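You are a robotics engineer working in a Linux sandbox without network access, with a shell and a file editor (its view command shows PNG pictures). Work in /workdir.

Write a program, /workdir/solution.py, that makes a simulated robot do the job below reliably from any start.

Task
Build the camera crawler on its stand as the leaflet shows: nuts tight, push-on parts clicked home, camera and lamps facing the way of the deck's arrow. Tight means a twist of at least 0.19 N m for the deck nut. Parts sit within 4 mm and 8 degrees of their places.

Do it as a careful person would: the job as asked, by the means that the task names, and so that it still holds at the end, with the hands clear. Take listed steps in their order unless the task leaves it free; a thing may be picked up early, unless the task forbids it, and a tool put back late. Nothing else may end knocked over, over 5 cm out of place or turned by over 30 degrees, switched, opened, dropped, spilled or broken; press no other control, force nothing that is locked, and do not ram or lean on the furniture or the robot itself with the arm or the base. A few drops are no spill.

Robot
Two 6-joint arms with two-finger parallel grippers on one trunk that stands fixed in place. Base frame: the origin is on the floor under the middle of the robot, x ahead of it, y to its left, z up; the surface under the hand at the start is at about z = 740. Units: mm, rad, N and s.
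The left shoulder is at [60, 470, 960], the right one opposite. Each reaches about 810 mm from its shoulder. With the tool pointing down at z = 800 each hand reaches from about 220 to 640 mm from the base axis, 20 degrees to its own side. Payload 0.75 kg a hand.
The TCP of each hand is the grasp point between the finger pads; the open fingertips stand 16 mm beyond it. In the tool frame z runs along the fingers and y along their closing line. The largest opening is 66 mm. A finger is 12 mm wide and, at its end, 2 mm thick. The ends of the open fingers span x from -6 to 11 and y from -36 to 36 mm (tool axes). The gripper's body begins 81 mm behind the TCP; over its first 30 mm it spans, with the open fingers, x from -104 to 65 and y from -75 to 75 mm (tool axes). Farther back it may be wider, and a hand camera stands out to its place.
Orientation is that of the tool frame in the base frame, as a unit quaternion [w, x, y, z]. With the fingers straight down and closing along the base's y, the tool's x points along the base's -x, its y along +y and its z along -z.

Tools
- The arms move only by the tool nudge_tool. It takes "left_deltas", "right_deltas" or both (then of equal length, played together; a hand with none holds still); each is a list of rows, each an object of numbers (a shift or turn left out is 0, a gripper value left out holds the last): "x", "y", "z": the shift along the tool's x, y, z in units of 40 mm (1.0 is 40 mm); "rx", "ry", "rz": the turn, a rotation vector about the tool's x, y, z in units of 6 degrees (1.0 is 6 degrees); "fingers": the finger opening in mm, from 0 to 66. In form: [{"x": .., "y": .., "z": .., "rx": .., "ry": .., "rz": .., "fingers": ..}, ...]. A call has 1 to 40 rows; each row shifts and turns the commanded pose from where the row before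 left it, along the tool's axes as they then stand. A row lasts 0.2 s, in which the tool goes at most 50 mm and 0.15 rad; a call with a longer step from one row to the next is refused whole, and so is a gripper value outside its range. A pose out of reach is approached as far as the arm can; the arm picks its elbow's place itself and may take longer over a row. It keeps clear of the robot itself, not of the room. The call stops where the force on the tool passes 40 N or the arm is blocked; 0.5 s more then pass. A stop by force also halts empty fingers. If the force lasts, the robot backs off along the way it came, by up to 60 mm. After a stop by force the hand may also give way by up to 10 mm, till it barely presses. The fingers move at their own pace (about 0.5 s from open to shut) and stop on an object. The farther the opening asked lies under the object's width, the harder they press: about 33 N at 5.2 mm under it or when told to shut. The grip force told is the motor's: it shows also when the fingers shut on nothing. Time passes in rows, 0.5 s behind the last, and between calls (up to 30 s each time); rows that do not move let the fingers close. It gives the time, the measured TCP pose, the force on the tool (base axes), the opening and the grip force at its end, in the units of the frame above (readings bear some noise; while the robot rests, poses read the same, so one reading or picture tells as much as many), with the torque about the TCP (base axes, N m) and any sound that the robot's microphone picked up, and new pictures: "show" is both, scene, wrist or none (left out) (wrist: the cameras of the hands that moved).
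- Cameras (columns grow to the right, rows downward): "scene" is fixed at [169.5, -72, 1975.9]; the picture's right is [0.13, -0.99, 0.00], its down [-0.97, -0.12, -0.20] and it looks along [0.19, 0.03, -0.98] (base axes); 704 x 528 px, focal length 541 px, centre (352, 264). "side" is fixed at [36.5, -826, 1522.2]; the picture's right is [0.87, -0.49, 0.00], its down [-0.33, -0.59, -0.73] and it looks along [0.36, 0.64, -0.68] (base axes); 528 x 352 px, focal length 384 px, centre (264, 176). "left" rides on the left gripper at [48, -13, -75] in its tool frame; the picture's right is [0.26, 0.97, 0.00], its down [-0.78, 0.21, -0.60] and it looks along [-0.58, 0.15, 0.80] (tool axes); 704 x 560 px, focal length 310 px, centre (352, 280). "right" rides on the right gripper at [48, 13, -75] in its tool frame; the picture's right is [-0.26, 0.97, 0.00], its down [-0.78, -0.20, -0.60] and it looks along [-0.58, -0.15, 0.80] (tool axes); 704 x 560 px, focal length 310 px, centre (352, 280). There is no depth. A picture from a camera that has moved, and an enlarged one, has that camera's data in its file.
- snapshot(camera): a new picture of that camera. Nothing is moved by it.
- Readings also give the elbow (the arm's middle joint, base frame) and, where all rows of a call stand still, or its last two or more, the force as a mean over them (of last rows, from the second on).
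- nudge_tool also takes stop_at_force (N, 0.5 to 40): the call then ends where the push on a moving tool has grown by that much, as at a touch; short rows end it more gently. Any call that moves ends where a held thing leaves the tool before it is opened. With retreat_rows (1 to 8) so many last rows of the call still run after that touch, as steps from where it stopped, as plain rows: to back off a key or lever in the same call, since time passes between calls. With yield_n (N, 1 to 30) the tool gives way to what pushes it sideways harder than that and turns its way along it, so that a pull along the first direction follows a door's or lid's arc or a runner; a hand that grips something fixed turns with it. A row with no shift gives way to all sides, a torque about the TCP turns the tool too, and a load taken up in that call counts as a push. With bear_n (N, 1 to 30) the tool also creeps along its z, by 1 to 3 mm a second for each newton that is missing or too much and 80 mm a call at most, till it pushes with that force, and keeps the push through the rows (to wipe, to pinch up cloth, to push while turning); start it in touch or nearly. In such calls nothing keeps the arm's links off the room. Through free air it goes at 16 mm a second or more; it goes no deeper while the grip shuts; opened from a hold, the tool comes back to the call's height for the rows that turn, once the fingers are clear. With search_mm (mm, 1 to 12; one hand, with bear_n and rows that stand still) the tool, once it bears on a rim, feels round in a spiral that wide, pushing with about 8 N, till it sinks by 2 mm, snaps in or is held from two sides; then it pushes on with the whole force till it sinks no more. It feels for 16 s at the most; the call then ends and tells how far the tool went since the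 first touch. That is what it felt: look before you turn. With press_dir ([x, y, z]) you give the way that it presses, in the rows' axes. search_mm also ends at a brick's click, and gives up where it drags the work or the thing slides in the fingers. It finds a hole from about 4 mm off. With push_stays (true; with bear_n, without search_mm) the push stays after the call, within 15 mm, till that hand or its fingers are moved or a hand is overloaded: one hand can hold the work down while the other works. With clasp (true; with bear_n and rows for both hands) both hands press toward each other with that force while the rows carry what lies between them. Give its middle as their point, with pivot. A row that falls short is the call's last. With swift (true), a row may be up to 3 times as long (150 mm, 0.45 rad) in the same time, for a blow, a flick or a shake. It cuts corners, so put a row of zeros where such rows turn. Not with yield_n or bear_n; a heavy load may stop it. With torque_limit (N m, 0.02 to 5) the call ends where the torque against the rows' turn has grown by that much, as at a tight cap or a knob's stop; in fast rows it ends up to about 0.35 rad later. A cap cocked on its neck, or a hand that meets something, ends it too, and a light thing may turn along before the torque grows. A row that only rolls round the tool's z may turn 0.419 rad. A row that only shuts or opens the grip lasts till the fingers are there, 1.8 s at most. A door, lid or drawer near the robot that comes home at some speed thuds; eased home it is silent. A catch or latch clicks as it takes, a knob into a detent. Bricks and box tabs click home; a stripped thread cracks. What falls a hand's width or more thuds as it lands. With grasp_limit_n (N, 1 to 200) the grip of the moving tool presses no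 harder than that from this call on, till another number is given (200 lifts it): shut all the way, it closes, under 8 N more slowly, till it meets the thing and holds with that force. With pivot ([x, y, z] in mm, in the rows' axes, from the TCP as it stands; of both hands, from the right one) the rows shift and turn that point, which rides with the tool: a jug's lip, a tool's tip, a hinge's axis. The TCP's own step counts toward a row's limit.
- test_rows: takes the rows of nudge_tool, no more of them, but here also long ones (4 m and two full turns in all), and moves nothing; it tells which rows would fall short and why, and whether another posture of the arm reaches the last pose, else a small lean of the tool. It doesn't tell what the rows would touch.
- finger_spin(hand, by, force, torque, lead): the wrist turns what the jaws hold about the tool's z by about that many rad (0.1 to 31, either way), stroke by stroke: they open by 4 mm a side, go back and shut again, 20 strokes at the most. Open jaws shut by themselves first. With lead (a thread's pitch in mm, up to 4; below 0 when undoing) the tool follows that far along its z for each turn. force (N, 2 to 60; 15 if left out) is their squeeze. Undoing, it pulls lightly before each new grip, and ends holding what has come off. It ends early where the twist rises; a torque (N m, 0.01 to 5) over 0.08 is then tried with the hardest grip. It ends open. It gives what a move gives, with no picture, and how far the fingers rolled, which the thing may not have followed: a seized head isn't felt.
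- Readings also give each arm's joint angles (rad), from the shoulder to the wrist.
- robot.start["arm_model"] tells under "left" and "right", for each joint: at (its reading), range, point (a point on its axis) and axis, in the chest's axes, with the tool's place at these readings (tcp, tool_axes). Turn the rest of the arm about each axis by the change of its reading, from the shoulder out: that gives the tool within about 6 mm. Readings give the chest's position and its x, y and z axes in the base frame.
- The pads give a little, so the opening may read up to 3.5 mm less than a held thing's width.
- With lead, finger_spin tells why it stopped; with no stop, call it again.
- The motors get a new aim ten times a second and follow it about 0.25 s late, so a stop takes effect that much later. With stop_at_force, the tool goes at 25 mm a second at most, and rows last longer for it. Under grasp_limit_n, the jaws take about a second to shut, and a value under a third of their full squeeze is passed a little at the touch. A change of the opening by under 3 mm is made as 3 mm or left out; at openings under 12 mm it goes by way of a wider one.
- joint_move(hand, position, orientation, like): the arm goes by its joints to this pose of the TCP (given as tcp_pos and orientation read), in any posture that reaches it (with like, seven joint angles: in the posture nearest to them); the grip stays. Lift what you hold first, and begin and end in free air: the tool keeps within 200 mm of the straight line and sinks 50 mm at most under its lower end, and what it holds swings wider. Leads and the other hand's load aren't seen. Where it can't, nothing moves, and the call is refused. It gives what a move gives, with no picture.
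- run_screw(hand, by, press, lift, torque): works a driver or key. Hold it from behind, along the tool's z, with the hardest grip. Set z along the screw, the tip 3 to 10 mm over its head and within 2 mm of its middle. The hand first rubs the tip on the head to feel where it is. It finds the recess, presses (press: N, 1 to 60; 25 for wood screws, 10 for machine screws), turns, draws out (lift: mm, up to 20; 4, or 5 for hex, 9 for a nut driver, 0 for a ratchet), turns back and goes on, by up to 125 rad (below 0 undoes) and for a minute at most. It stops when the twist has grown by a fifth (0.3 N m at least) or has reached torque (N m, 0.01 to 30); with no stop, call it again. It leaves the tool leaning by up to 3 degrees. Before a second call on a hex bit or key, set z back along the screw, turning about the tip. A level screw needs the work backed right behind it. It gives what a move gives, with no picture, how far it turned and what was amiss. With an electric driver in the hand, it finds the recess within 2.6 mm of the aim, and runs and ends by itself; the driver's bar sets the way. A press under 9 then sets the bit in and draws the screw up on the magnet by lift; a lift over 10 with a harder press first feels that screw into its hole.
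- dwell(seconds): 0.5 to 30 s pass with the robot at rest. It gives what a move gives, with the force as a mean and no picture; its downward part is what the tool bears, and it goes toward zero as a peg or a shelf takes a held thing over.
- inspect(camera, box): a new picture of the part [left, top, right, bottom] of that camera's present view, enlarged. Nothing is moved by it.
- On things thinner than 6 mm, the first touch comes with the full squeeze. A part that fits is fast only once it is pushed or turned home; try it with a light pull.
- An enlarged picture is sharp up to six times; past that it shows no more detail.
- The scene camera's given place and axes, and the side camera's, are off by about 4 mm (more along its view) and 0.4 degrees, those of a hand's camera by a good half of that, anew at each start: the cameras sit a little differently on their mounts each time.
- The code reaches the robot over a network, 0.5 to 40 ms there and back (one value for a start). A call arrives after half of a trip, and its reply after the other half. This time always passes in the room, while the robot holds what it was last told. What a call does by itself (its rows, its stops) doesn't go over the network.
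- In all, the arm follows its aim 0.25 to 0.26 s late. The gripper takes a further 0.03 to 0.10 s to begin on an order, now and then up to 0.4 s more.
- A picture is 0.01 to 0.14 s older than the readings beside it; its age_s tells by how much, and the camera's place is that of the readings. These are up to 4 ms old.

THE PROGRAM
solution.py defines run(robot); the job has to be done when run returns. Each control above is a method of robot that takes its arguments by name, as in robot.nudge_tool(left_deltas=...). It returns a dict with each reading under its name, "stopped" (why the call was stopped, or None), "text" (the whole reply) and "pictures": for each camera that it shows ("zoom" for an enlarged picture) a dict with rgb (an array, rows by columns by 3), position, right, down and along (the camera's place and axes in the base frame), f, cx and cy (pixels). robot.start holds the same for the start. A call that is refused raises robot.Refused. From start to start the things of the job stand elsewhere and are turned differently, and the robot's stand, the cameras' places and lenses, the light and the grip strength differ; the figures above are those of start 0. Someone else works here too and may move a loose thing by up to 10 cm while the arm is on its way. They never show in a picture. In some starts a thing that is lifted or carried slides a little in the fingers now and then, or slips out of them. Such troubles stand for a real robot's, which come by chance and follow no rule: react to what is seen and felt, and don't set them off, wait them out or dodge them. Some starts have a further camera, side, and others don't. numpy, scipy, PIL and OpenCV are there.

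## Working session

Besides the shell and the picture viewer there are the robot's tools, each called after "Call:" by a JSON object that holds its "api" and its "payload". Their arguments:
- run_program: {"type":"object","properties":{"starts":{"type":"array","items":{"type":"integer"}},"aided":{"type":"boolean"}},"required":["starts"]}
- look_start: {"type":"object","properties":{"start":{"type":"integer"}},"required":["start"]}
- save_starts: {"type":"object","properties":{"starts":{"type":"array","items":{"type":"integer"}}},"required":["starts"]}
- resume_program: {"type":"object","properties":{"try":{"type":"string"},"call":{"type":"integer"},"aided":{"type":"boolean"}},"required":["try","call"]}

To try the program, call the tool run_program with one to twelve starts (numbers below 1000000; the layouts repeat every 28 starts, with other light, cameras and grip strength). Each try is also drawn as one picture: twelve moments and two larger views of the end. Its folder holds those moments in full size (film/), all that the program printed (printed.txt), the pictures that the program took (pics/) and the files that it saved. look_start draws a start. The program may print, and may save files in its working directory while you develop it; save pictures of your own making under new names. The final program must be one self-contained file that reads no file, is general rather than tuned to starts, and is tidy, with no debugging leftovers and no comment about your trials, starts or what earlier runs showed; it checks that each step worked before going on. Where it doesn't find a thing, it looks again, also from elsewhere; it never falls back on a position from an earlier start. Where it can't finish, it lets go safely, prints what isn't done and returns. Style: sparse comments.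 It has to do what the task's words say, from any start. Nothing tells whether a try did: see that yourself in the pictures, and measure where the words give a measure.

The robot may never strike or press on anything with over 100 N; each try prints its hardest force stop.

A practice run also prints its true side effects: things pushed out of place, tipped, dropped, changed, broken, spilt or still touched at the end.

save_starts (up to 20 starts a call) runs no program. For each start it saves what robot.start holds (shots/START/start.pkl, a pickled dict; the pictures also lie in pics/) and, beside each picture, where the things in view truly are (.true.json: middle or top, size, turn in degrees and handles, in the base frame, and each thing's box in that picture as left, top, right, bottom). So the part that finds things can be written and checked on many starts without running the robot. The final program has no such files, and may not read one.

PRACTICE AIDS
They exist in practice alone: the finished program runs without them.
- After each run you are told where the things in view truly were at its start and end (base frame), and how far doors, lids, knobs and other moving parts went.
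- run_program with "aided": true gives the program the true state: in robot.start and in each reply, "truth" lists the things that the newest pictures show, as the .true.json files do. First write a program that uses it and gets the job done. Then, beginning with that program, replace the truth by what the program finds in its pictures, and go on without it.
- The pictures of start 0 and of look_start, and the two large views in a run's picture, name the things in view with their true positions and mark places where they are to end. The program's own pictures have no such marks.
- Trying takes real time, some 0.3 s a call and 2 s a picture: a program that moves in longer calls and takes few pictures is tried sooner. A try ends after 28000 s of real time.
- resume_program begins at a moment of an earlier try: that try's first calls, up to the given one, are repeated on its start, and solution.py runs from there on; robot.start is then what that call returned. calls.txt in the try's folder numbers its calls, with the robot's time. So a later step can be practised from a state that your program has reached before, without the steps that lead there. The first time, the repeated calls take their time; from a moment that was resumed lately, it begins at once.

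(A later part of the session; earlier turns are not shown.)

```bash
cd /workdir/dev; sed -n 1,300p p7_plan.py
```

```text
# ---------------------------------------------------------------- planning

RELAY = 7.0
SWING = 95.0
TABS = np.array([(i * 44, j * 32.4, 54.4) for i, j in grid(BOTH, BOTH)])
SKEWS = (0, -15, 15, -30, 30)
HELD_ABOVE = {BUMPER: 14.0, NUT: 6.0}


class Seat(Thing):
    """A part in its place on the crawler; depth is how far it goes into what takes it."""

    def __init__(self, step, kind, base, place, depth):
        super().__init__(kind, base.T @ place)
        self.on_stand = place if base.on_stand is None else base.on_stand @ place
        self.step, self.base, self.depth = step, base, depth
        self.push_on, self.filled, self.fast, self.done = 6 < step < 10, False, False, False

    @property
    def entry(self):
        return self.T @ shift(z=HELD_ABOVE.get(self.kind, 0))


def seats_on(stand):
    chassis = Seat(2, CHASSIS, stand, shift(z=46), 10)
    deck = Seat(5, DECK, chassis, shift(z=43.8), 17.5)
    return [chassis,
            *(Seat(3, WHEEL, chassis, shift(i * 78, j * 25, 24) @ turn(EZ, 90 - 90 * j), 16) for i in BOTH for j in BOTH),
            Seat(4, BATTERY, chassis, shift(z=27.5), 12),
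            *(Seat(4, BUMPER, chassis, shift(i * 113, 0, 10), 15.5) for i in BOTH),
            deck,
            *(Seat(6, NUT, deck, shift(i * 50, 0, 4), 13.5) for i in BOTH),
            Seat(7, RECEIVER, deck, shift(-83, 0, 16), 6),
            Seat(7, CAMERA, deck, shift(z=4), 18),
            *(Seat(8, LAMP, deck, shift(82, j * 30, 4), 11) for j in BOTH),
            *(Seat(9, ANTENNA, deck, shift(-86, j * 38, 4), 11.5) for j in BOTH),
            *(Seat(10, BAR, deck, shift(0, j * 40, 4), 11.2) for j in BOTH)]


def block_points(xs, ys, zs, pitch):
    axes = [np.linspace(a, b, 2 + int(abs(b - a) / pitch)) for a, b in (xs, ys, zs)]
    points = np.array(list(itertools.product(*axes)))
    return points[((points == points.min(0)) | (points == points.max(0))).any(1)]


BLOCKS = (((-28, 28), (-76, 76), (-112, -81)), ((28, 66), (-30, 30), (-115, -62)),
          ((-106, -55), (-26, 26), (-153, -92)), ((-40, 40), (-40, 40), (-235, -112)))
BODY = np.vstack([block_points(*block, pitch) for block, pitch in zip(BLOCKS, (14, 14, 14, 22))])
BODY_CORNERS = np.vstack([block_points(*block, 55) for block in BLOCKS])


@lru_cache
def finger_points(opening):
    points = []
    for back in (0, 3, 6, 10, 14, 19, 25, 32, 40, 50, 60, 72, 84, 96):
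        xs = np.linspace(max(-1.6 - 0.37 * back, -27), min(9 + 0.2 * back, 23) + 10 * (55 < back < 75), 4 + back // 14)
        ys = np.linspace(min(0.09 * back, 5), min(1.6 + 0.47 * back, 28), 2 + back // 25)
        points += [(x, s * (opening / 2 + y), 16.5 - back) for x in xs for y in ys for s in BOTH]
    return np.array(points)


def spread_out(poses, points):
    return points @ np.swapaxes(poses[..., :3, :3], -1, -2) + poses[..., None, :3, 3]


def crowding(terrain, tools, opening):
    """The cost of how near the gripper comes to the terrain in these poses; infinite where it does more than brush it."""
    fingers, body = spread_out(tools, finger_points(round(opening))), spread_out(tools, BODY)
    least = terrain.room(fingers, 1)
    cost = np.where((least > -0.6) & (terrain.room(body, 9) > 4), 6.0 * (least < 1.2), np.inf)
    return cost + 2.0 * (terrain.room(fingers, 3) < 1.2) + 0.6 * (terrain.room(fingers, 6) < 1.2) + (terrain.room(body, 18) < 12)


def strain(arm, tools, lift=0.0):
    """The cost of the arm's posture for these poses; infinite where it can't take them, or can't rise so far from them."""
    q = arm.inverse(tools) - arm.offsets
    bend, wrist = q[..., 2] - ELBOW_BEND, q[..., 4]
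    tilt = np.arccos(np.clip(-tools[..., 2, 2], -1, 1))
    cost = 2.2 * tilt ** 2 + 30 * np.maximum(0.6 - bend, 0) ** 2 + 25 * np.maximum(0.6 - wrist, 0) ** 2 + 0.02 * q[..., 5] ** 2
    able = (bend > 0.3) & (bend < 2.45) & (wrist > 0.3) & (wrist < 2.05) & (np.abs(q[..., 3]) < 2) & (np.abs(q[..., 5]) < 2.92)
    if lift:
        q = arm.inverse(shift(z=lift) @ tools) - arm.offsets
        able &= (q[..., 2] - ELBOW_BEND > 0.22) & (q[..., 4] > 0.22) & (np.abs(q[..., 5]) < 3)
    return np.where(able, cost, np.inf)


def stretch(poses):
    """How far across the table the poses lie from the nearer shoulder."""
    return np.min([np.linalg.norm(poses[..., :2, 3] - shoulder(side)[:2], axis=-1) for side in SIDES], 0)


def raised(arm, T, height):
    """The pose lifted, and drawn in or stood up as far as the arm then needs."""
    T = shift(z=height) @ T
    out = unit((T[:3, 3] - shoulder(arm.side)) * (1, 1, 0))
    for _ in range(60):
        q = arm.inverse(T) - arm.offsets
        if not q[2] - ELBOW_BEND > 0.28:
            T = frame(-4 * out) @ T
        elif q[4] < 0.28 or abs(q[3]) > 2.1:
            T = moved(T, np.r_[0, 0, 0, np.cross(EZ, out) * 0.04])
        else:
            break
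    return T


@lru_cache(maxsize=None)
def clears(kind, hold, opening, up):
    """Whether the open gripper, at this pose on the thing, clears the thing itself, also on its way up."""
    points = apply(np.reshape(hold, (4, 4)), np.vstack([finger_points(opening), BODY]))
    points = np.vstack([points + h * unit(up) for h in ((0, 8, 18, 30, 50) if any(up) else (0,))])
    points = points[np.linalg.norm(points - kind.shape.middle, axis=1) < kind.shape.reach + 3]
    return bool(len(points) == 0 or kind.shape.distance(points).min() > 0.9)


@lru_cache
def sound_grips(kind):
    return np.array([clears(kind, tuple(T.ravel()), round(width + 3), (0, 0, 0)) for T, width in zip(kind.grips, kind.widths)])


def way_up(tool):
    """The way out of a grip: upward, square to the closing line."""
    return unit(EZ - tool[2, 1] * tool[:3, 1])


def grips_at(kind, places, skews=(0,)):
    """For each way to hold a thing at these places from above: the place, the grip, the thing's pose, the tool's and a cost.
    Skewed fingers turn the thing as they shut."""
    parts = (np.array(places).reshape(-1, 1, 4, 4) @ kind.twins).reshape(-1, 4, 4)
    rise = np.einsum("pi,gij->pgj", parts[:, 2, :3], kind.grips[:, :3, :3])
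    p, g = np.nonzero((rise[..., 2] < 0.1) & (np.abs(rise[..., 1]) < 0.62) & sound_grips(kind))
    p, g, skew = np.repeat(p, len(skews)), np.repeat(g, len(skews)), np.tile(skews, len(p))
    tools = parts[p] @ kind.grips[g] @ frame(PAD)
    tools[:, :3, :3] = Rotation.from_rotvec(np.outer(skew * DEG, EZ)).as_matrix() @ tools[:, :3, :3]
    tools = tools @ frame(-PAD)
    corners = np.array([(x, y, z) for xs, ys, z in (((-1.6, 9), (-12, 12), 16.5), ((-28, 66), (-30, 30), -62),
                                                    ((-106, 28), (-30, 30), -92)) for x, y in grid(xs, ys)])
    k = (tools[:, 2, :3] @ corners.T + tools[:, 2, 3:]).min(1, initial=1e9) > TABLE + 1.5
    costs = 6 * tools[:, 2, 1] ** 2 + kind.grip_costs[g] + (skew / 14) ** 2
    return p[k] // len(kind.twins), g[k], parts[p[k]], tools[k], costs[k]


def access(terrain, kind, grip, part, tool, letting_go=False):
    """The cost of getting the open gripper to that grip or away from it, and the opening to do it with."""
    hold, up = tuple((inv(part) @ tool).round(2).ravel()), tuple(np.round(4 * way_up(tool) @ part[:3, :3]))
    poses, best = np.array([tool, frame(30 * way_up(tool)) @ tool]), (np.inf, WIDEST)
    for spare, cost in ((14, 0), (24, 0.1), (7, 0.7), (3.4, 1.5))[:3 + letting_go]:
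        opening = round(min(WIDEST, kind.widths[grip] + spare))
        if cost < best[0]:
            cost += crowding(terrain, poses, opening).max()
            if cost < best[0] and clears(kind, hold, opening, up):
                best = cost, opening
    return best


Option = namedtuple("Option", "arm grip hold part tool")


class Options:
    """The ways in which the arms could hold a thing at some places, with costs that are checked when needed."""

    def __init__(self, arms, kind, places, terrain, seated=False, skews=(0,)):
        self.arms, self.kind, self.terrain, self.seated = arms, kind, terrain, seated
        place, grip, part, tool, costs = grips_at(kind, places, skews)
        costs = np.array([strain(arm, tool, 30) for arm in arms]) + costs
        k = np.flatnonzero(np.isfinite(costs).any(0))
        costs[:, k[terrain.room(spread_out(tool[k], BODY_CORNERS), 9) <= 4]] = np.inf
        self.arm, k = np.nonzero(np.isfinite(costs))
        self.place, self.grip, self.part, self.tool = place[k], grip[k], part[k], tool[k]
        self.cost, self.checked = costs[self.arm, k], np.zeros(len(k), bool)
        self.hold = self.arm * len(kind.grips) + self.grip

    def check(self, i):
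        """Add the cost of crowding to that option, once; tells whether it rose."""
        if self.checked[i]:
            return False
        extra = access(self.terrain, self.kind, self.grip[i], self.part[i], self.tool[i], self.seated)[0]
        self.cost[i] += extra
        self.checked[i] = True
        return extra > 0

    def least(self):
        while len(self.cost) and self.check(self.cost.argmin()):
            pass
        return self.cost.min(initial=np.inf)

    def by_hold(self):
        for i in np.flatnonzero(self.cost < self.least() + RELAY):
            self.check(i)
        return least_by(self.hold, len(self.arms) * len(self.kind.grips), self.cost)[0]

    def __getitem__(self, i):
        return Option(self.arms[self.arm[i]], self.grip[i], self.hold[i], self.part[i], self.tool[i])


def least_by(group, count, costs):
    """For each group its least cost and the index that has it."""
    best, which = np.full(count, np.inf), np.zeros(count, int)
    np.minimum.at(best, group, costs)
    k = np.flatnonzero(costs == best[group])
    which[group[k]] = k
    return best, which


Route = namedtuple("Route", "cost pick put relays")


def best_route(start, goal, last=None, earlier=None, relays=(0,)):
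    """The cheapest chain of grips from start to goal, by way of so many places: the last, and earlier ones. Gives its first leg."""
    holds = len(start.arms) * len(start.kind.grips)
    between = [None, last] + [earlier or last] * max(relays)
    relays = [n for n in relays if all(len(options.cost) for options in between[1:n + 1])]
    while len(start.cost) and relays:
        levels, rests = [least_by(goal.hold, holds, goal.cost)], [None]
        for way in between[1:max(relays) + 1]:
            rests.append(least_by(way.place, way.place.max() + 1, way.cost + levels[-1][0][way.hold]))
            levels.append(least_by(way.hold, holds, RELAY + way.cost + rests[-1][0][way.place]))
        totals = np.array([start.cost + levels[n][0][start.hold] for n in relays])
        n, i = np.unravel_index(totals.argmin(), totals.shape)
        if not np.isfinite(totals[n, i]):
            break
        links, hold = [(start, i)], start.hold[i]
        for level in range(relays[n], 0, -1):
            down = levels[level][1][hold]
            up = rests[level][1][between[level].place[down]]
            links += [(between[level], down), (between[level], up)]
            hold = between[level].hold[up]
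        links.append((goal, levels[0][1][hold]))
        if not any([options.check(k) for options, k in links]):
            return Route(totals[n, i], start[i], links[1][0][links[1][1]], relays[n])
    return None


def cost_of(route):
    return route.cost if route else 100.0


def free_places(arms, kind, terrain, ground, many=False):
    """Poses on clear, level ground in which a thing of that kind can be put down: some for both arms, some roomy for each."""
    def clearance(free):
        return 4 * cv2.distanceTransform(free.astype(np.uint8), cv2.DIST_L2, 5)

    radius = max(np.linalg.norm(apply(rest, kind.shape.skin)[:, :2], axis=1).max() for rest in kind.lays)
    heights, spots = cv2.dilate(terrain.heights, np.ones((3, 3)))[::4, ::4], []
    for level in (TABLE, TABLE + 9):
        flat, roomy = clearance((np.abs(heights - level) < 1) & ground[::4, ::4]), clearance(heights < level + 10)
        spots += [(*(AREA_LO + (4 * i, 4 * j)), level, flat[i, j], roomy[i, j]) for i, j in np.argwhere(flat > radius + 6)
                  if i % (3 - many) == j % (3 - many) == 0]
    if not spots:
        return []
    spots, picked = np.array(spots), []
    far = np.array([np.linalg.norm(spots[:, :2] - shoulder(arm.side)[:2], axis=1) for arm in arms])
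    tight = 2 * np.maximum(radius + 20 - spots[:, 3], 0) + 2 * np.maximum(radius + 45 - spots[:, 4], 0)
    tight += 2 * np.maximum(np.abs(spots[:, 1]) - 580, 0)
    for cost, count in ((far.max(0), 7), *((np.abs(d - 450) + 0.1 * far.max(0) - np.minimum(spots[:, 4], 130), 4) for d in far)):
        cost = cost + tight / (1 + 3 * many)
        for _ in range(count * (1 + 2 * many)):
            picked.append(spots[cost.argmin(), :3])
            cost[np.linalg.norm(spots[:, :2] - picked[-1][:2], axis=1) < 60 - 30 * many] += 1000
    ways = []
    for way in (S @ rest for rest in kind.lays for S in spins(30)):
        if not ways or np.abs((way @ kind.twins)[:, None, :3, :3] - np.array(ways)[:, :3, :3]).max((2, 3)).min() > 0.02:
            ways.append(way)
    return [frame(spot) @ way for spot in picked for way in ways]


def clear_path(arm, terrain, goal, opening):
    """Joint waypoints to the goal pose that keep the hand and its load off the terrain."""
    points = np.vstack([finger_points(round(max(opening, arm.width)))[::3], BODY])
    if arm.load:
        points = np.vstack([points, apply(arm.hold, arm.load.shape.skin[::3])])

    def room(a, b):
        n = 2 + int(np.abs((b - a) * (550, 500, 450, 250, 250, 120)).max() / 12)
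        return terrain.room(spread_out(np.array([arm.forward(q) for q in np.linspace(a, b, n)]), points), 18).min()

    ends, best = ((arm.pose, arm.q), (goal, arm.solve(goal))), (-np.inf, None)
    for level in (0, 830, 870, 910, 950, 1000, 1060, 1130):
        ups = [arm.inverse(raised(arm, T, level - T[2, 3])) if level > T[2, 3] + 8 else q for T, q in ends]
        if not np.isnan(ups).any():
            path = [up for up, (_, q) in zip(ups, ends) if up is not q] + [ends[1][1]]
            best = max(best, (room(*ups), path), key=lambda b: b[0])
            if best[0] > 22:
                break
    if best[0] < -5:
        raise Trouble("there is no clear path")
    return best[1]


def towed(T, tab, goals):
    """The stand's poses when that tab is drawn straight to each of the goals; it swings round like a trailer."""
    lever, ways = complex(*(T[:3, :3] @ tab)[:2]), (goals - apply(T, tab)[:2]) @ (1, 1j)
    before = np.angle(ways / lever)
    after = 2 * np.arctan(np.tan(before / 2) * np.exp(-abs(ways * lever) / (SWING ** 2 + abs(lever) ** 2)))
    poses = np.tile(T, (len(goals), 1, 1))
    poses[:, :3, :3] = Rotation.from_rotvec(np.outer(before - after, EZ)).as_matrix() @ T[:3, :3]
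    poses[:, :2, 3] = goals - (poses[:, :3, :3] @ tab)[:, :2]
    return poses
```

```bash
cd /workdir/dev; sed -n 301,528p p7_plan.py
```

```text
def towing_way(T, tab, goal):
    start = apply(T, tab)[:2]
    return towed(T, tab, np.linspace(start, goal, 2 + int(norm(goal - start) / 20)))


def best_tow(arms, terrain, way, tab):
    """The arm, the grip and the tool's poses that draw the stand farthest along that way; None if it can't be brought to its end."""
    best = (np.inf, None)
    for _, grip, pose, tool, cost in zip(*grips_at(STAND, way[:1])):
        path = way @ inv(way[0]) @ tool
        for arm in arms if norm(apply(tool, PAD) - apply(way[0], tab)) < 5 else ():
            out = (path[:, :2, 3] - shoulder(arm.side)[:2]) @ (1, 1j)
            costs = cost + strain(arm, path, 25) + 3 * ((out / (out[-1] - out[0] + 1e-6)).imag * abs(out[-1] - out[0]) * abs(out) / 580 ** 2) ** 2
            costs[1:][np.abs(np.diff(arm.inverse(path)[:, 5])) > 1] = np.inf
            if np.isfinite(costs[:2]).all():
                costs += access(terrain, STAND, grip, pose, tool)[0] + crowding(terrain, path, STAND.widths[grip] + 12)
                n = np.isfinite(np.cumsum(costs)).sum()
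                if n >= min(4, len(way)):
                    best = min(best, (costs[:n].mean() + 20 * (1 - n / len(way)) + 5 * (n < len(way)), (arm, grip, path[:n])),
                               key=lambda b: b[0])
    done = best[1] and len(best[1][2])
    return best[1] if done and (done == len(way) or best_tow(arms, terrain, way[done - 1:], tab)) else None


def within(poses, points, xs, ys):
    """For each pose, whether any of the points lies over the rectangle of these half sizes round it."""
    local = (points[:, :2] - poses[:, None, :2, 3]) @ poses[:, :2, :2]
    return (np.abs(local) < (xs, ys)).all(-1).any(-1)


def good_stations(bench):
    """Poses of the stand in which the arms can build the crawler with little handling, the best first, each with the tow that gets it there."""
    arms, stand, terrain = bench.arms, bench.stand, bench.terrain_of_fixtures()
    goals = np.array(grid(range(250, 640, 18), range(-320, 400, 18)), float)
    stations = np.concatenate([[stand.T], *(towed(stand.T, tab, goals) for tab in TABS)])
    tabs = np.r_[TABS[:1], np.repeat(TABS, len(goals), 0)]
    foot = spread_out(stations, np.array([(x, y, 0) for x, y in grid(np.linspace(-85, 85, 9), (-48, 0, 48))]))
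    free = (terrain.under(foot, 12) < TABLE + 1).all(1) & lookup(cv2.erode(bench.ground, np.ones((41, 41))), foot).all(1)
    free &= stations[:, 0, 3] - np.abs(stations[:, 0, :2]) @ (125, 70) > TRUNK_FRONT + 30
    free[0] = True
    stations, tabs = stations[free], tabs[free]
    ways = stations[:, :3, 3] - stand.T[:3, 3]
    pushed = np.maximum(-(ways * (tabs @ stand.T[:3, :3].T)).sum(1), 0) / 55
    costs = np.tile(np.r_[0, 4 + 4 * bench.tows + np.linalg.norm(ways[1:], axis=1) / 100 + pushed[1:] / 25], 2)
    stations, tabs = np.r_[stations, stations @ turn(EZ, 180)], np.r_[tabs, tabs]
    picks = {}
    for part in bench.parts:
        pick = bench.ways_to_take(part, bench.things()).by_hold()
        spots = bench.places(part.kind, bench.things())
        again = np.minimum(least_by(spots.hold, len(pick), spots.cost)[0], 20)
        picks.setdefault(part.kind, []).append(np.minimum(pick, RELAY + again + min(pick.min(), 10)))
        outline_points = apply(part.T, part.shape.skin[::1 + len(part.shape.skin) // 40])
        costs += (0.8 * RELAY + 30 * (pick.min() > 10)) * within(stations, outline_points, 150, 105)
    model = Thing(STAND, shift(500, 0, TABLE))
    seats = seats_on(model)
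    for n, seat in enumerate(seats):
        built = Terrain([model, *seats[:n]])
        _, grips, poses, tools, fixed = grips_at(seat.kind, [seat.entry])
        fixed += [access(built, seat.kind, *option, True)[0] if option[2][2, 2] < (-0.99 if seat.kind is NUT else -0.45) else np.inf
                  for option in zip(grips, poses, tools)]
        k, best = np.isfinite(fixed), np.full((len(picks.get(seat.kind, [0])), len(stations)), 100.0)
        for arm, holds in zip(arms, np.split(np.array(picks.get(seat.kind, [np.zeros(2 * len(seat.kind.grips))])), 2, 1)):
            for tool, grip, cost in zip(inv(model.T) @ tools[k], grips[k], fixed[k]):
                best = np.minimum(best, strain(arm, stations @ tool, 30) + cost + holds[:, grip, None])
        costs += best.mean(0) + (seat.kind is NUT) * np.maximum(stretch(stations @ seat.on_stand) - 550, 0) / 5
    rim = np.array([(x, y, 0) for x, y in grid(np.linspace(-85, 85, 18), (-48, 48))])
    offered = []
    for i in np.argsort(costs):
        if any(norm(gap(stations[i], T) * (1, 1, 1, 100, 100, 100)) < 35 for T in offered):
            continue
        way = towing_way(stand.T, tabs[i], apply(stations[i % (len(tabs) // 2)], tabs[i])[:2])
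        stays = i % (len(tabs) // 2) == 0
        if stays or (terrain.under(spread_out(way[2:], rim), 4) < TABLE + 1).all() and best_tow(arms, terrain, way, tabs[i]):
            trace("station", stations[i], costs[i], costs.min())  #D
            offered.append(stations[i])
            yield stations[i], None if stays else (tabs[i], apply(way[-1], tabs[i])[:2])


class Bench:
    """What stands where on the table, and the ways to get each part to its seat."""

    def __init__(self, arms):
        self.arms, self.loose, self.seats, self.station, self.tow, self.ground = arms, [], [], None, None, None
        self.tows = 0
        self.shunned = {kind: np.zeros(len(arms) * len(kind.grips)) for kind in KINDS}

    @property
    def stand(self):
        return next(t for t in self.loose if t.kind is STAND)

    @property
    def parts(self):
        return [t for t in self.loose if t.kind not in (*FIXTURES, STAND)]

    def things(self, *but):
        return [t for t in self.loose + [s for s in self.seats if s.filled] if t not in but]

    def terrain_of_fixtures(self):
        return Terrain([t for t in self.loose if t.kind in FIXTURES])

    def missing(self, kind):
        return kind.count - sum(t.kind is kind for t in self.things())

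    def empty_seats(self, kind):
        return [s for s in self.seats if s.kind is kind and not s.filled]

    def plan_for(self, T):
        self.station = Thing(STAND, T)
        self.seats = seats_on(self.station)

    def move_crawler(self, T):
        self.stand.T = self.station.T = T
        for seat in self.seats:
            seat.T = T @ seat.on_stand

    def stand_way(self):
        return towing_way(self.stand.T, *self.tow) if self.tow else self.stand.T[None]

    def at_step(self, step):
        """What will stand on the table when that step begins."""
        gone = {STAND} | {s.kind for s in self.seats if s.step < step}
        return [t for t in self.loose if t.kind not in gone] + [self.station] + [s for s in self.seats if s.filled or s.step < step]

    def ways_to_take(self, part, things):
        terrain = Terrain([t for t in things if t is not part])
        options = Options(self.arms, part.kind, [part.T], terrain)
        if options.least() > 2.5 and part.kind not in (NUT, ANTENNA, BAR):
            options = Options(self.arms, part.kind, [part.T], terrain, skews=SKEWS)
        options.cost += self.shunned[part.kind][options.hold]
        return options

    def places(self, kind, things, away_from=None, many=False):
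        terrain, ground = Terrain(things), self.ground.copy()
        if away_from:
            cv2.circle(ground, (away_from.middle[:2] - AREA_LO).astype(int)[::-1].tolist(), 230, 0, -1)
        return Options(self.arms, kind, free_places(self.arms, kind, terrain, ground, many), terrain)

    def goal(self, seats):
        return Options(self.arms, seats[0].kind, [s.entry for s in seats], Terrain(self.at_step(seats[0].step)), True)

    def routes(self, parts, seats, things):
        """For each of the parts the best way to each of the seats, with these things standing round."""
        goals, between, table = [self.goal([seat]) for seat in seats], None, []
        for part in parts:
            start = self.ways_to_take(part, things)
            table.append([best_route(start, goal) for goal in goals])
            for n, goal in enumerate(goals):
                if cost_of(table[-1][n]) > RELAY + 1:
                    between = between or self.places(part.kind, [t for t in things if [t] != parts])
                    table[-1][n] = best_route(start, goal, between, relays=range(5))
                if table[-1][n] is None and len(parts) == len(seats) == 1:
                    table[-1][n] = best_route(start, goal, self.places(part.kind, [t for t in things if t is not part], many=True), relays=range(5))
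        return table

    def pairs(self, kind, things):
        """Which loose part of that kind goes on which empty seat, and its route; the easiest first."""
        parts, seats = [t for t in self.parts if t.kind is kind], self.empty_seats(kind)
        table = self.routes(parts, seats, things)
        chosen = zip(*linear_sum_assignment(np.reshape([cost_of(r) for row in table for r in row], (len(parts), len(seats)))))
        return sorted(((parts[i], seats[j], table[i][j]) for i, j in chosen), key=lambda pair: cost_of(pair[2]))

    def way_aside(self, part, seats, away_from=None):
        """The route by which the part can be laid ready for one of the seats, clear of the crawler and of the stand's way."""
        now = self.things(part)
        later = now + [Thing(STAND, T) for T in self.stand_way()] + [self.station] + [s for s in self.seats if s.step <= seats[0].step]
        start, places = self.ways_to_take(part, now), self.places(part.kind, later, away_from)
        route = best_route(start, self.goal(seats), places, self.places(part.kind, now), range(1, 6))
        if route is None and self.in_the_way(part, 0):
            route = best_route(start, places)
        return route

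    def blockers(self, part):
        """The few loose parts that keep the hands from a good grip on this one."""
        def cost(without):
            return self.ways_to_take(part, self.things(*without)).least()

        near = [t for t in self.parts if t is not part and norm(t.middle - part.middle) < 330]
        enough = cost(near) + 6
        if cost(()) <= enough:
            return []
        for thing in sorted(near, key=lambda t: (t.kind not in (ANTENNA, BAR), -norm(t.middle - part.middle))):
            if cost([t for t in near if t is not thing]) <= enough:
                near.remove(thing)
        return near

    def in_the_way(self, part, step):
        """Whether the stand, or the crawler up to that step, would meet the part."""
        way, points = self.stand_way(), apply(part.T, part.shape.skin)
        return bool(len(way) > 2 and within(way, points, 99, 62).any() or within(way[-1:], points, 100, 60).any()
                    or step > 2 and (Terrain([s for s in self.seats if s.step <= step]).under(points, 12) > TABLE + 1).any())

    def forecast(self):
        """For each part the step, the seat and the route that it will have when its turn comes."""
        for kind, step in {s.kind: s.step for s in self.seats if not s.filled}.items():
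            for pair in self.pairs(kind, self.at_step(step) + [s for s in self.seats if s.step == step > 2]):
                yield step, *pair

    def snags(self):
        """How many parts would have no way to their seats, even if laid ready beforehand, or could not be tightened there."""
        def aside(part, seat):
            route = self.way_aside(part, [seat])
            return route and route.relays

        return sum(not (route and not self.in_the_way(part, step) or aside(part, seat)) or seat.kind is NUT and stretch(seat.T) > 581
                   for step, part, seat, route in self.forecast() if self.ways_to_take(part, self.things()).least() < np.inf)

    def choose_station(self):
        tried = []
        for T, self.tow in itertools.islice(good_stations(self), 5):
            self.plan_for(T)
            tried.append((self.snags(), T, self.tow))
            if not tried[-1][0]:
                break
        trace("say", "snags", [t[0] for t in tried])  #D
        _, T, self.tow = min(tried, key=lambda t: t[0])
        self.plan_for(T)

    def misplaced(self):
        """The parts, with their seats, that are in the way or are better moved before the crawler takes up the room."""
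        found = []
        for step, part, seat, route in self.forecast():
            if self.in_the_way(part, step):
                found.insert(0, (part, seat))
            elif route is None or route.cost > 2 * RELAY and cost_of(self.way_aside(part, [seat])) < route.cost - 3:
                found.append((part, seat))
        return found
```

```bash
cd /workdir/dev; sed -n 1,420p p8_job.py
```

```text
# ---------------------------------------------------------------- the job

TIGHT = 0.27
PATIENCE = 8
MOST_GIVE = np.array([0.125, 0.04, 0.06, 0.1, 0.06, 0.05])
PECKS = [r * np.array([np.cos(a), np.sin(a)]) for r, n in ((1.7, 6), (3.2, 8)) for a in np.arange(n) * 2 * np.pi / n]
CUBE = np.array(list(itertools.product(BOTH, repeat=3)), float)


def parked(side):
    p = np.array([70, 210.0 * SIDES[side], 1050])
    out = p - shoulder(side)
    return frame(p, rot(EZ * np.arctan2(out[1], out[0])) @ rot(EY * np.pi))


def levelled(T, height=0.0):
    return frame((*T[:2, 3], TABLE + height)) @ turn(EZ, heading(T))


def viewpoints(arm, terrain, point, distances):
    """Tool poses with the point in good view of the hand's camera, and their costs."""
    out = point - shoulder(arm.side)
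    poses = np.array([frame(point, rot(EZ * np.arctan2(out[1], out[0]))) @ turn(EY, 180 - tilt) @ turn(EX, lean) @ S
                      @ shift(0.24 * d - 48, 0, 75 - 0.97 * d)
                      for tilt in range(-15, 76, 15) for lean in (-20, 0, 20) for S in spins(45) for d in distances])
    room = terrain.room(spread_out(poses, np.vstack([finger_points(WIDEST)[::4], BODY])), 18)
    costs = np.where(room > 25, strain(arm, poses), np.inf)
    return poses[np.isfinite(costs)], costs[np.isfinite(costs)]


def pinched(hand, T, mm, degrees):
    """Information on a held thing's pose T, known so well about the pads in the hand's axes."""
    A = np.kron(np.eye(2), hand[:3, :3].T) @ np.block([[np.eye(3), -skew(apply(hand, PAD) - T[:3, 3])], [np.zeros((3, 3)), np.eye(3)]])
    return A.T @ spread(mm, degrees) @ A


class Eyes(Bench):
    """Keeps the bench's picture of the table up to date."""

    def __init__(self, robot):
        super().__init__([Arm(robot, side) for side in SIDES])
        self.robot, self.scene_error, self.ghosts = robot, np.eye(4), []

    def park(self, arm):
        if arm.miss(parked(arm.side)) > 40:
            arm.follow(clear_path(arm, Terrain(self.things(arm.load)), parked(arm.side), arm.opening))

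    def travel(self, arm, T, opening=None):
        for other in self.arms:
            if other is not arm:
                self.park(other)
        arm.anchor()
        arm.follow(clear_path(arm, Terrain(self.things(arm.load)), T, opening or 0), opening=opening)
        arm.sag = arm.bias

    def enlarged(self, camera, whole, zoom):
        """The camera's view of the table, put together from enlarged pictures."""
        uv = whole.pixels(np.array([(x, y, TABLE) for x, y in grid(range(240, 801, 20), range(-620, 861, 20))]))
        uv, size, tiles = uv[((uv > 0) & (uv < whole.size)).all(1)], whole.size / zoom, []
        lo, hi = uv.min(0), np.maximum(uv.max(0), uv.min(0) + size)
        for corner in grid(*(np.linspace(a, b - s, int(np.ceil((b - a) / s))) for a, b, s in zip(lo, hi, size))):
            corner = np.minimum(corner, whole.size - size)
            if ((uv > corner) & (uv < corner + size)).all(1).sum() > 10:
                box = [float(x) for x in np.r_[corner, corner + size]]
                tiles.append(View.of(self.robot.inspect(camera=camera, box=box)["pictures"]["zoom"]))
        view = mosaic(whole, tiles)
        view.hidden = whole.hidden
        return view

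    def overview(self):
        for arm in self.arms:
            self.park(arm)
        picture = self.robot.snapshot(camera="scene")["pictures"]["scene"]
        view = self.enlarged("scene", View.of(picture, white_balance(View.of(picture))), 3)
        view.T = view.T @ self.scene_error
        return view

    def close_views(self):
        """Views from the hands, down on the places where things were last missed and then on the rest of the table."""
        for point in self.ghosts[:-3:-1] + [np.array([x, y, TABLE]) for y in (-150, 150, -450, 450, 700) for x in (380, 600)]:
            choices = []
            for arm in self.arms:
                poses, costs = viewpoints(arm, Terrain(self.things()), point, (260, 320))
                costs = costs - 12 * unit((poses @ arm.mount)[:, :3, 3] - point)[:, 2] + 5 * (poses @ arm.mount)[:, 2, 2]
                choices += [(cost, arm, pose) for cost, pose in zip(costs, poses)]
            if choices:
                _, arm, pose = min(choices, key=lambda c: c[0])
                self.travel(arm, pose, WIDEST)
                yield self.enlarged(arm.side, arm.picture(), 2)

    def around(self, view, thing):
        near = [t for t in self.things(thing) if t.kind not in FIXTURES
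                and norm(t.middle - thing.middle) < t.shape.reach + thing.shape.reach + 80]
        return [(t.shape, t.T) for t in near] + view.hidden

    def stays(self, view, thing):
        found = seek(view, thing.shape, thing.T, spread(3, 2), self.around(view, thing), 4)
        trace("fit", "stays", view, thing, found)  #D
        return found.score > {NUT: 0.5, STAND: 0.3}.get(thing.kind, 0.35) and norm(gap(found.T, thing.T) * (1, 1, 1, 40, 40, 40)) < 6

    def search(self, view, ghosts=()):
        """Look in the view for all that is missing."""
        finder = Finder(view, self.things(), ghosts)
        for again in (False, True):
            for kind in KINDS:
                for thing in finder.find(kind, self.missing(kind)) if self.missing(kind) > 0 else ():
                    thing.vote(view, self.around(view, thing), self.terrain_of_fixtures())
                    self.loose.append(thing)
            if again or not self.seats:
                break
            finder.reopen()
        trace("survey", view, self)  #D
        return finder

    def follow_crawler(self, view):
        """Find the crawler again, if it was moved."""
        base = [s for s in self.seats if s.filled and s.kind in (CHASSIS, DECK)][-1]
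        if not self.stays(view, base):
            riders = [t for t in self.things(base) if t.on_stand is not None]

            def tried(T, turns):
                others = [(t.shape, T @ inv(base.T) @ t.T) for t in riders]
                return seek(view.shrunk(2), base.shape, T, spread((30, 30, 0.3), (0.2, 0.2, 15)), others, 22, turns)

            rough = max((tried(shift(x, y) @ base.T, (0, -10, 10)) for x, y in grid(*[range(-90, 91, 30)] * 2)), key=lambda f: f.score)
            found = tried(rough.T, (0,))
            trace("fit", "crawler", view, base, found)  #D
            if found.score > 0.35 and found.score > 1.2 * tried(base.T, (0,)).score:
                self.move_crawler(found.T @ inv(base.on_stand))

    def survey(self):
        """Find with the scene camera whatever is not where it was; gives its view."""
        view, building = self.overview(), any(s.filled for s in self.seats)
        if building:
            self.follow_crawler(view)
        self.loose = [t for t in self.loose if t.kind in FIXTURES or t.kind is STAND and building or self.stays(view, t)]
        if self.missing(STAND):
            self.station, self.seats, self.tow = None, [], None
        finder = self.search(view, self.ghosts[-4:])
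        if self.ground is None:
            self.ground = finder.ground()
        return view

    def look_about(self, kinds):
        """Look from the hands for things of these kinds, as long as any are missing."""
        views = self.close_views()
        while any(map(self.missing, kinds)) and (view := next(views, None)):
            self.search(view)

    def calibrate(self, scene):
        """Look at the large things from many sides and work out how the arms and cameras truly stand."""
        big = [t for t in self.loose if t.kind in (STAND, RACK, BOARD, CHASSIS, DECK)]
        flat = [t for t in big if t.kind in (STAND, RACK, BOARD)]
        prior, eye = spread(25, 6), scene.T

        def sight(arm, view, thing, mm):
            view.T = arm.camera(view.joints) if arm else eye
            view.hidden = [(finger_shape(WIDEST), view.T @ inv(arm.mount))] if arm else []
            small = view.shrunk(thing.shape.reach / 200 / view.grain(thing.middle))
            found = seek(small, thing.shape, thing.T, prior, self.around(view, thing), mm, *[(-5, 0, 5), (-15, 0, 15)] * (mm > 20))
            trace("fit", "calib", view, thing, found)  #D
            return [sighting(arm, view, thing, found, prior)] if found.score > 0.3 and found.count > 60 else []

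        overhead, sightings, shots = [s for t in big for s in sight(None, scene, t, 4)], [], []
        for arm in self.arms:
            own = sorted((t for t in big if t.kind is not STAND), key=lambda t: -SIDES[arm.side] * t.middle[1])
            own = [t for t in own if t.kind is not BOARD and (t.kind is RACK) == (arm.side == "right")] or own[:1]
            taken, views = [], []
            for n, target in enumerate([self.stand, own[0], own[-1]] * 4):
                for distance in (90, 150, 260, 400)[n < 6:]:
                    poses, costs = viewpoints(arm, Terrain(self.things()), target.middle, np.add((0, 50), distance + 0.7 * target.shape.reach))
                    if len(poses) > 12:
                        break
                if len(poses):
                    q = arm.inverse(poses) * (1, 1, 1, 1, 1, 0.5)
                    i = np.argmax(np.min([np.linalg.norm(q - p, axis=1) for p in taken] or [0 * costs], 0) - 0.5 * costs)
                    taken.append(q[i])
                    self.travel(arm, poses[i], WIDEST)
                    views.append(arm.picture())
            gains = [g for g in map(white_balance, views) if (g != 1).any()]
            arm.gains = np.median(gains, axis=0) if gains else arm.gains
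            views = [view.tinted(arm.gains) for view in views]
            arm.find_fingers(views)
            for n, view in enumerate(views):
                seen = [t for t in big if view.shows(t.middle, 40) and view.grain(t.middle) < 2]
                shots += [(arm, view, t) for t in seen]
                sightings += [s for t in seen for s in sight(arm, view, t, 40 if n < 3 else 15)]
                if n in (2, 5, len(views) - 1):
                    calibrate(self.arms, overhead + sightings, flat)
        sightings = [s for shot in shots for s in sight(*shot, 5)]
        for arm in self.arms:
            if sum(s.arm is arm for s in sightings) < 4:
                raise Trouble(f"the {arm.side} hand's camera could not be calibrated")
        self.scene_error = calibrate(self.arms, overhead + sightings, flat)
        for thing in self.loose:
            if thing not in big:
                thing.T = settled(thing.kind, eye @ self.scene_error @ inv(eye) @ thing.T, self.terrain_of_fixtures(), eye[:3, 3])

    def picture(self, arm, thing, mm):
        if arm.load:
            arm.load.T = arm.pose @ arm.hold
        return arm.picture((apply(thing.T, thing.shape.corners.reshape(-1, 1, 3)) + CUBE * mm).reshape(-1, 3))

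    def look(self, arm, thing, mm=12):
        """Measure a loose thing with the hand's camera; tells whether it is there."""
        view = self.picture(arm, thing, mm + 4)
        others, terrain = self.around(view, thing), self.terrain_of_fixtures()
        found = fit_lying(view, thing.kind, thing.T, terrain, others, mm)
        trace("fit", "look", view, thing, found)  #D
        if found.score < {STAND: 0.22, NUT: 0.43}.get(thing.kind, 0.3) or found.count < 15:
            return False
        thing.T = found.T
        thing.vote(view, others, terrain)
        return True

    def make_sure(self, arm, thing):
        """Look from other sides until it is plain where the thing's label or lens is."""
        for _ in range(2):
            if thing.sure:
                break
            poses, costs = viewpoints(arm, Terrain(self.things()), thing.middle, (170, 230, 300))
            if not len(poses):
                break
            sights = unit((poses @ arm.mount)[:, :3, 3] - thing.middle)
            rivals = np.array(lookalikes(thing.kind, thing.T))[np.argsort(-thing.votes)[:2]]
            facing = np.minimum(sights @ (rivals[:, :3, :3] @ MARKS[thing.kind].normal).T, 0.55).max(1)
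            if facing.max() < 0.2:
                break
            self.travel(arm, poses[np.argmax(facing - 0.03 * costs)], WIDEST)
            self.look(arm, thing, 6)

    def look_in_hand(self, arm, mm, pivots=(0,)):
        """Measure how the thing sits in the fingers; if it looks amiss, search farther."""
        thing = arm.load
        view = self.picture(arm, thing, mm + 4 + max(pivots) * DEG * thing.shape.reach)
        T, others = view.hand @ arm.hold, self.around(view, thing)

        def search(mm, pivots):
            degrees = {NUT: 1.5, ANTENNA: 2 * mm, BAR: 2 * mm}.get(thing.kind, (1.2, 2 * mm, 1.2))
            prior = pinched(view.hand, T, (mm, 0.4, mm), degrees)
            fits = [(seek(view, thing.shape, view.hand @ frame(PAD) @ turn(EY, a) @ frame(-PAD) @ arm.hold, prior, others, mm), a)
                    for a in ((0,) if thing.kind is NUT else pivots)]
            return max(fits, key=lambda f: f[0].score * (1 - 0.003 * abs(f[1])))[0]

        found = search(mm, pivots)
        trace("fit", "held", view, thing, found, gap(arm.hold, inv(view.hand) @ found.T))  #D
        if found.score < 0.7 * arm.plainness:
            view = self.picture(arm, thing, 12 + 0.4 * thing.shape.reach)
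            far = search(9, (0, -10, 10, -22, 22))
            trace("fit", "heldfar", view, thing, far, gap(arm.hold, inv(view.hand) @ far.T))  #D
            found = far if far.score > 1.2 * found.score else found
        if found.score > 0.25:
            thing.T, arm.plainness = found.T, found.score
            thing.vote(view, others)
            arm.hold = inv(view.hand) @ thing.T

    def look_at_crawler(self, arm, base, mm):
        """Measure the crawler by this part of it; tells whether that shows where it should be, or near there."""
        view = self.picture(arm, base, 15)
        view = view.shrunk(0.25 / view.grain(base.middle))
        others = self.around(view, self.stand if base is self.station else base)
        on_stand = np.eye(4) if base.on_stand is None else base.on_stand
        level, least = levelled(base.T, on_stand[2, 3]), {STAND: 0.25, CHASSIS: 0.42, DECK: 0.28}[base.kind]
        found = seek(view, base.shape, level, spread((mm, mm, 0.7), (0.2, 0.2, mm / 2)), others, mm)
        if found.count > 100 and found.score < least + 0.14:
            far = seek(view, base.shape, level, spread((15, 15, 0.7), (0.2, 0.2, 8)), others, 15, (0, -3, 3, -6, 6))
            found = far if far.score > 1.1 * found.score else found
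        trace("fit", "base", view, base, found, gap(level, found.T))  #D
        there = found.score > least and found.count > (60 if found.score < 0.5 else 35)
        if there:
            self.move_crawler(found.T @ inv(on_stand))
        return there

    def shown(self, arm, tool, thing):
        """How much of the thing's outline the hand's camera would see from that pose."""
        view = View(arm.lens.rgb, arm.lens.f, *arm.lens.centre, tool @ arm.mount)
        view.hidden = [(finger_shape(round(arm.width if arm.load else WIDEST)), tool)]
        if arm.load:
            arm.load.T = tool @ arm.hold
        return outline(view, thing.shape, thing.T, self.around(view, self.stand if thing is self.station else thing)).weight.sum()

    def peeks(self, arm, base, hover):
        """Poses near the hover from which the base shows past the held part, the best first."""
        terrain = Terrain(self.things(arm.load))
        points = np.vstack([finger_points(round(arm.width)), BODY, apply(arm.hold, arm.load.shape.skin)])
        if self.shown(arm, hover, base) > 130:
            yield hover
        poses = [raised(arm, shift(x, y) @ hover, 20) for x, y in grid(*[(-110, -55, 0, 55, 110)] * 2)]
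        poses = [T for T in poses if terrain.room(apply(T, points), 18) > 15 and np.isfinite(strain(arm, T))]
        yield from sorted(poses, key=lambda T: norm(gap(T, hover)[:3]) - min(self.shown(arm, T, base), 300))[:2]

    def vantage(self, thing, taken):
        """The arm and pose with the best slanting view of the thing; its line of sight joins those that were taken."""
        terrain, choices = Terrain(self.things()), []
        for arm in self.arms:
            poses, costs = viewpoints(arm, terrain, thing.middle, np.add((110, 160, 260), thing.shape.reach))
            eyes = poses @ arm.mount
            sights = unit(eyes[:, :3, 3] - thing.middle)
            costs = 0.5 * costs + 12 * (sights[:, 2] - 0.75) ** 2 + np.linalg.norm(eyes[:, :3, 3] - thing.middle, axis=1) / 100
            costs += np.linalg.norm(poses[:, :3, 3] - arm.pose[:3, 3], axis=1) / 200 + sum(4 * (sights @ s > 0.85) for s in taken)
            for _ in range(min(6, len(costs))):
                i = costs.argmin()
                choices.append((costs[i] - 3 * np.log(self.shown(arm, poses[i], thing) + 1), arm, poses[i], sights[i]))
                costs += 3 * (sights @ sights[i] > 0.93)
        if not choices:
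            return None, None
        _, arm, pose, sight = min(choices, key=lambda c: c[0])
        taken.append(sight)
        return arm, pose

    def look_at_seat(self, seat, sights):
        """How the part lies over this seat, seen from other sides than the sights so far; None if it isn't there."""
        best, there = Fit(None, 0.25, 0, None), False
        base = next((s for s in self.seats if s.kind is DECK and s.done), seat.base)
        for _ in range(3):
            arm, pose = self.vantage(seat, sights)
            if not arm:
                break
            self.travel(arm, pose, WIDEST)
            there |= self.look_at_crawler(arm, base, 4)
            view = self.picture(arm, seat, seat.depth)
            others, fits = self.around(view, seat), []
            for height in np.linspace(0, seat.depth, 4):
                tilts = [turn(axis, a) for axis in (EX, EY) for a in (-12, 12) if 0 < height < seat.depth]
                for S in [np.eye(4)] + tilts:
                    T = seat.T @ shift(z=height)
                    fits.append(seek(view, seat.shape, T @ S, spread((1.2, 1.2, 4), (5, 5, 2) if height else 2), others, 3))
                if fits[0].score > 0.6:
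                    break
            found = max(fits, key=lambda f: f.score * (1.1 if f is fits[0] else 1) * (f.count > 15))
            trace("fit", "seated", view, seat, found, gap(seat.T, found.T))  #D
            best = max(best, found._replace(T=inv(seat.T) @ found.T), key=lambda f: f.score)
            if best.score > 0.45:
                return best.T
        if not there:
            raise Trouble("the crawler is not where it was")
        return best.T


class Job(Eyes):
    calibrated = laid_out = False
    target = last_hold = None

    def over(self, arm, tool, least, opening=WIDEST):
        """A pose well above the tool pose, with a good view of what is there."""
        tool = tool @ shift(z=-20)
        points = apply(tool, np.vstack([finger_points(opening), BODY]))
        return raised(arm, tool, max(least, 12 - Terrain(self.things(arm.load)).room(points, 6)))

    def approach(self, thing, plan):
        """Bring a hand over the thing and measure it, till the plan holds; gives the route and the tool's pose for the grip."""
        sights = []
        for attempt in range(6):
            route = plan()
            if route:
                arm, pose = route.pick.arm, self.over(route.pick.arm, route.pick.tool, 25 + thing.shape.reach / 2)
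            elif len(sights) < 2:
                arm, pose = self.vantage(thing, sights)
            else:
                break
            before = thing.T
            if arm:
                self.travel(arm, pose, WIDEST)
            if not arm or not self.look(arm, thing):
                self.loose.remove(thing)
                self.ghosts.append(thing.middle)
                raise Trouble(f"the {thing.kind.name} is not where it was")
            step = thing.T @ inv(before)
            if not thing.sure and not attempt:
                self.make_sure(arm, thing)
            elif route and norm(gap(before, thing.T) * (1, 1, 1, 50, 50, 50)) < 5 + 3 * max(attempt - 1, 0):
                part, tool = step @ route.pick.part, step @ route.pick.tool
                cost, opening = access(Terrain(self.things(thing)), thing.kind, route.pick.grip, part, tool)
                if np.isfinite(cost + strain(arm, tool)):
                    return route, route.pick._replace(part=part, tool=tool), opening
        if not self.in_the_way(thing, 0):
            self.loose.remove(thing)
        raise Trouble(f"the {thing.kind.name} can't be got at")

    def lower(self, arm, tool, up, heights):
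        """Go down toward the pose in stages, to stop early on meeting something."""
        for height in heights:
            for _ in range(2):
                arm.line(frame(height * up) @ tool)
                if (arm.pose[:3, 3] - tool[:3, 3]) @ up < height + 3.5:
                    break
            else:
                raise Trouble("the hand met something")

    def pinch(self, arm, tool, opening, width):
        up = way_up(tool)
        height = (arm.pose[:3, 3] - tool[:3, 3]) @ up
        arm.line(raised(arm, frame(30 * up) @ tool, max(height - 30, 0)), opening=opening)
        arm.reach(frame(30 * up) @ tool, 1.0, 3)
        self.lower(arm, tool, up, (18, 8, 0))
        arm.reach(tool, 1.0, 1)
        arm.grip(0)
        trace("pinch", arm.width, width, gap(tool, arm.pose))  #D
        if not width - 4.5 < arm.width < width + 6:
            raise Trouble("the grip missed")

    def take(self, thing, plan):
        route, pick, opening = self.approach(thing, plan)
        arm, kind = pick.arm, thing.kind
        self.last_hold = kind, pick.hold
        self.pinch(arm, pick.tool, opening, kind.widths[pick.grip])
        arm.load, arm.pick, arm.hold, arm.plainness = thing, pick, inv(kind.grips[pick.grip]), 0.7
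        arm.line(frame(30 * way_up(pick.tool)) @ pick.tool)
        arm.line(raised(arm, arm.pose, 25))
        self.check_hold(arm, 4)
        if arm.width > kind.widths[pick.grip] + 3:
            raise Trouble(f"the {kind.name} is askew in the fingers")
        return route

    def check_hold(self, arm, mm):
        if not arm.holding:
            raise Trouble(f"the {arm.load.kind.name} slipped out")
        self.look_in_hand(arm, mm)
```

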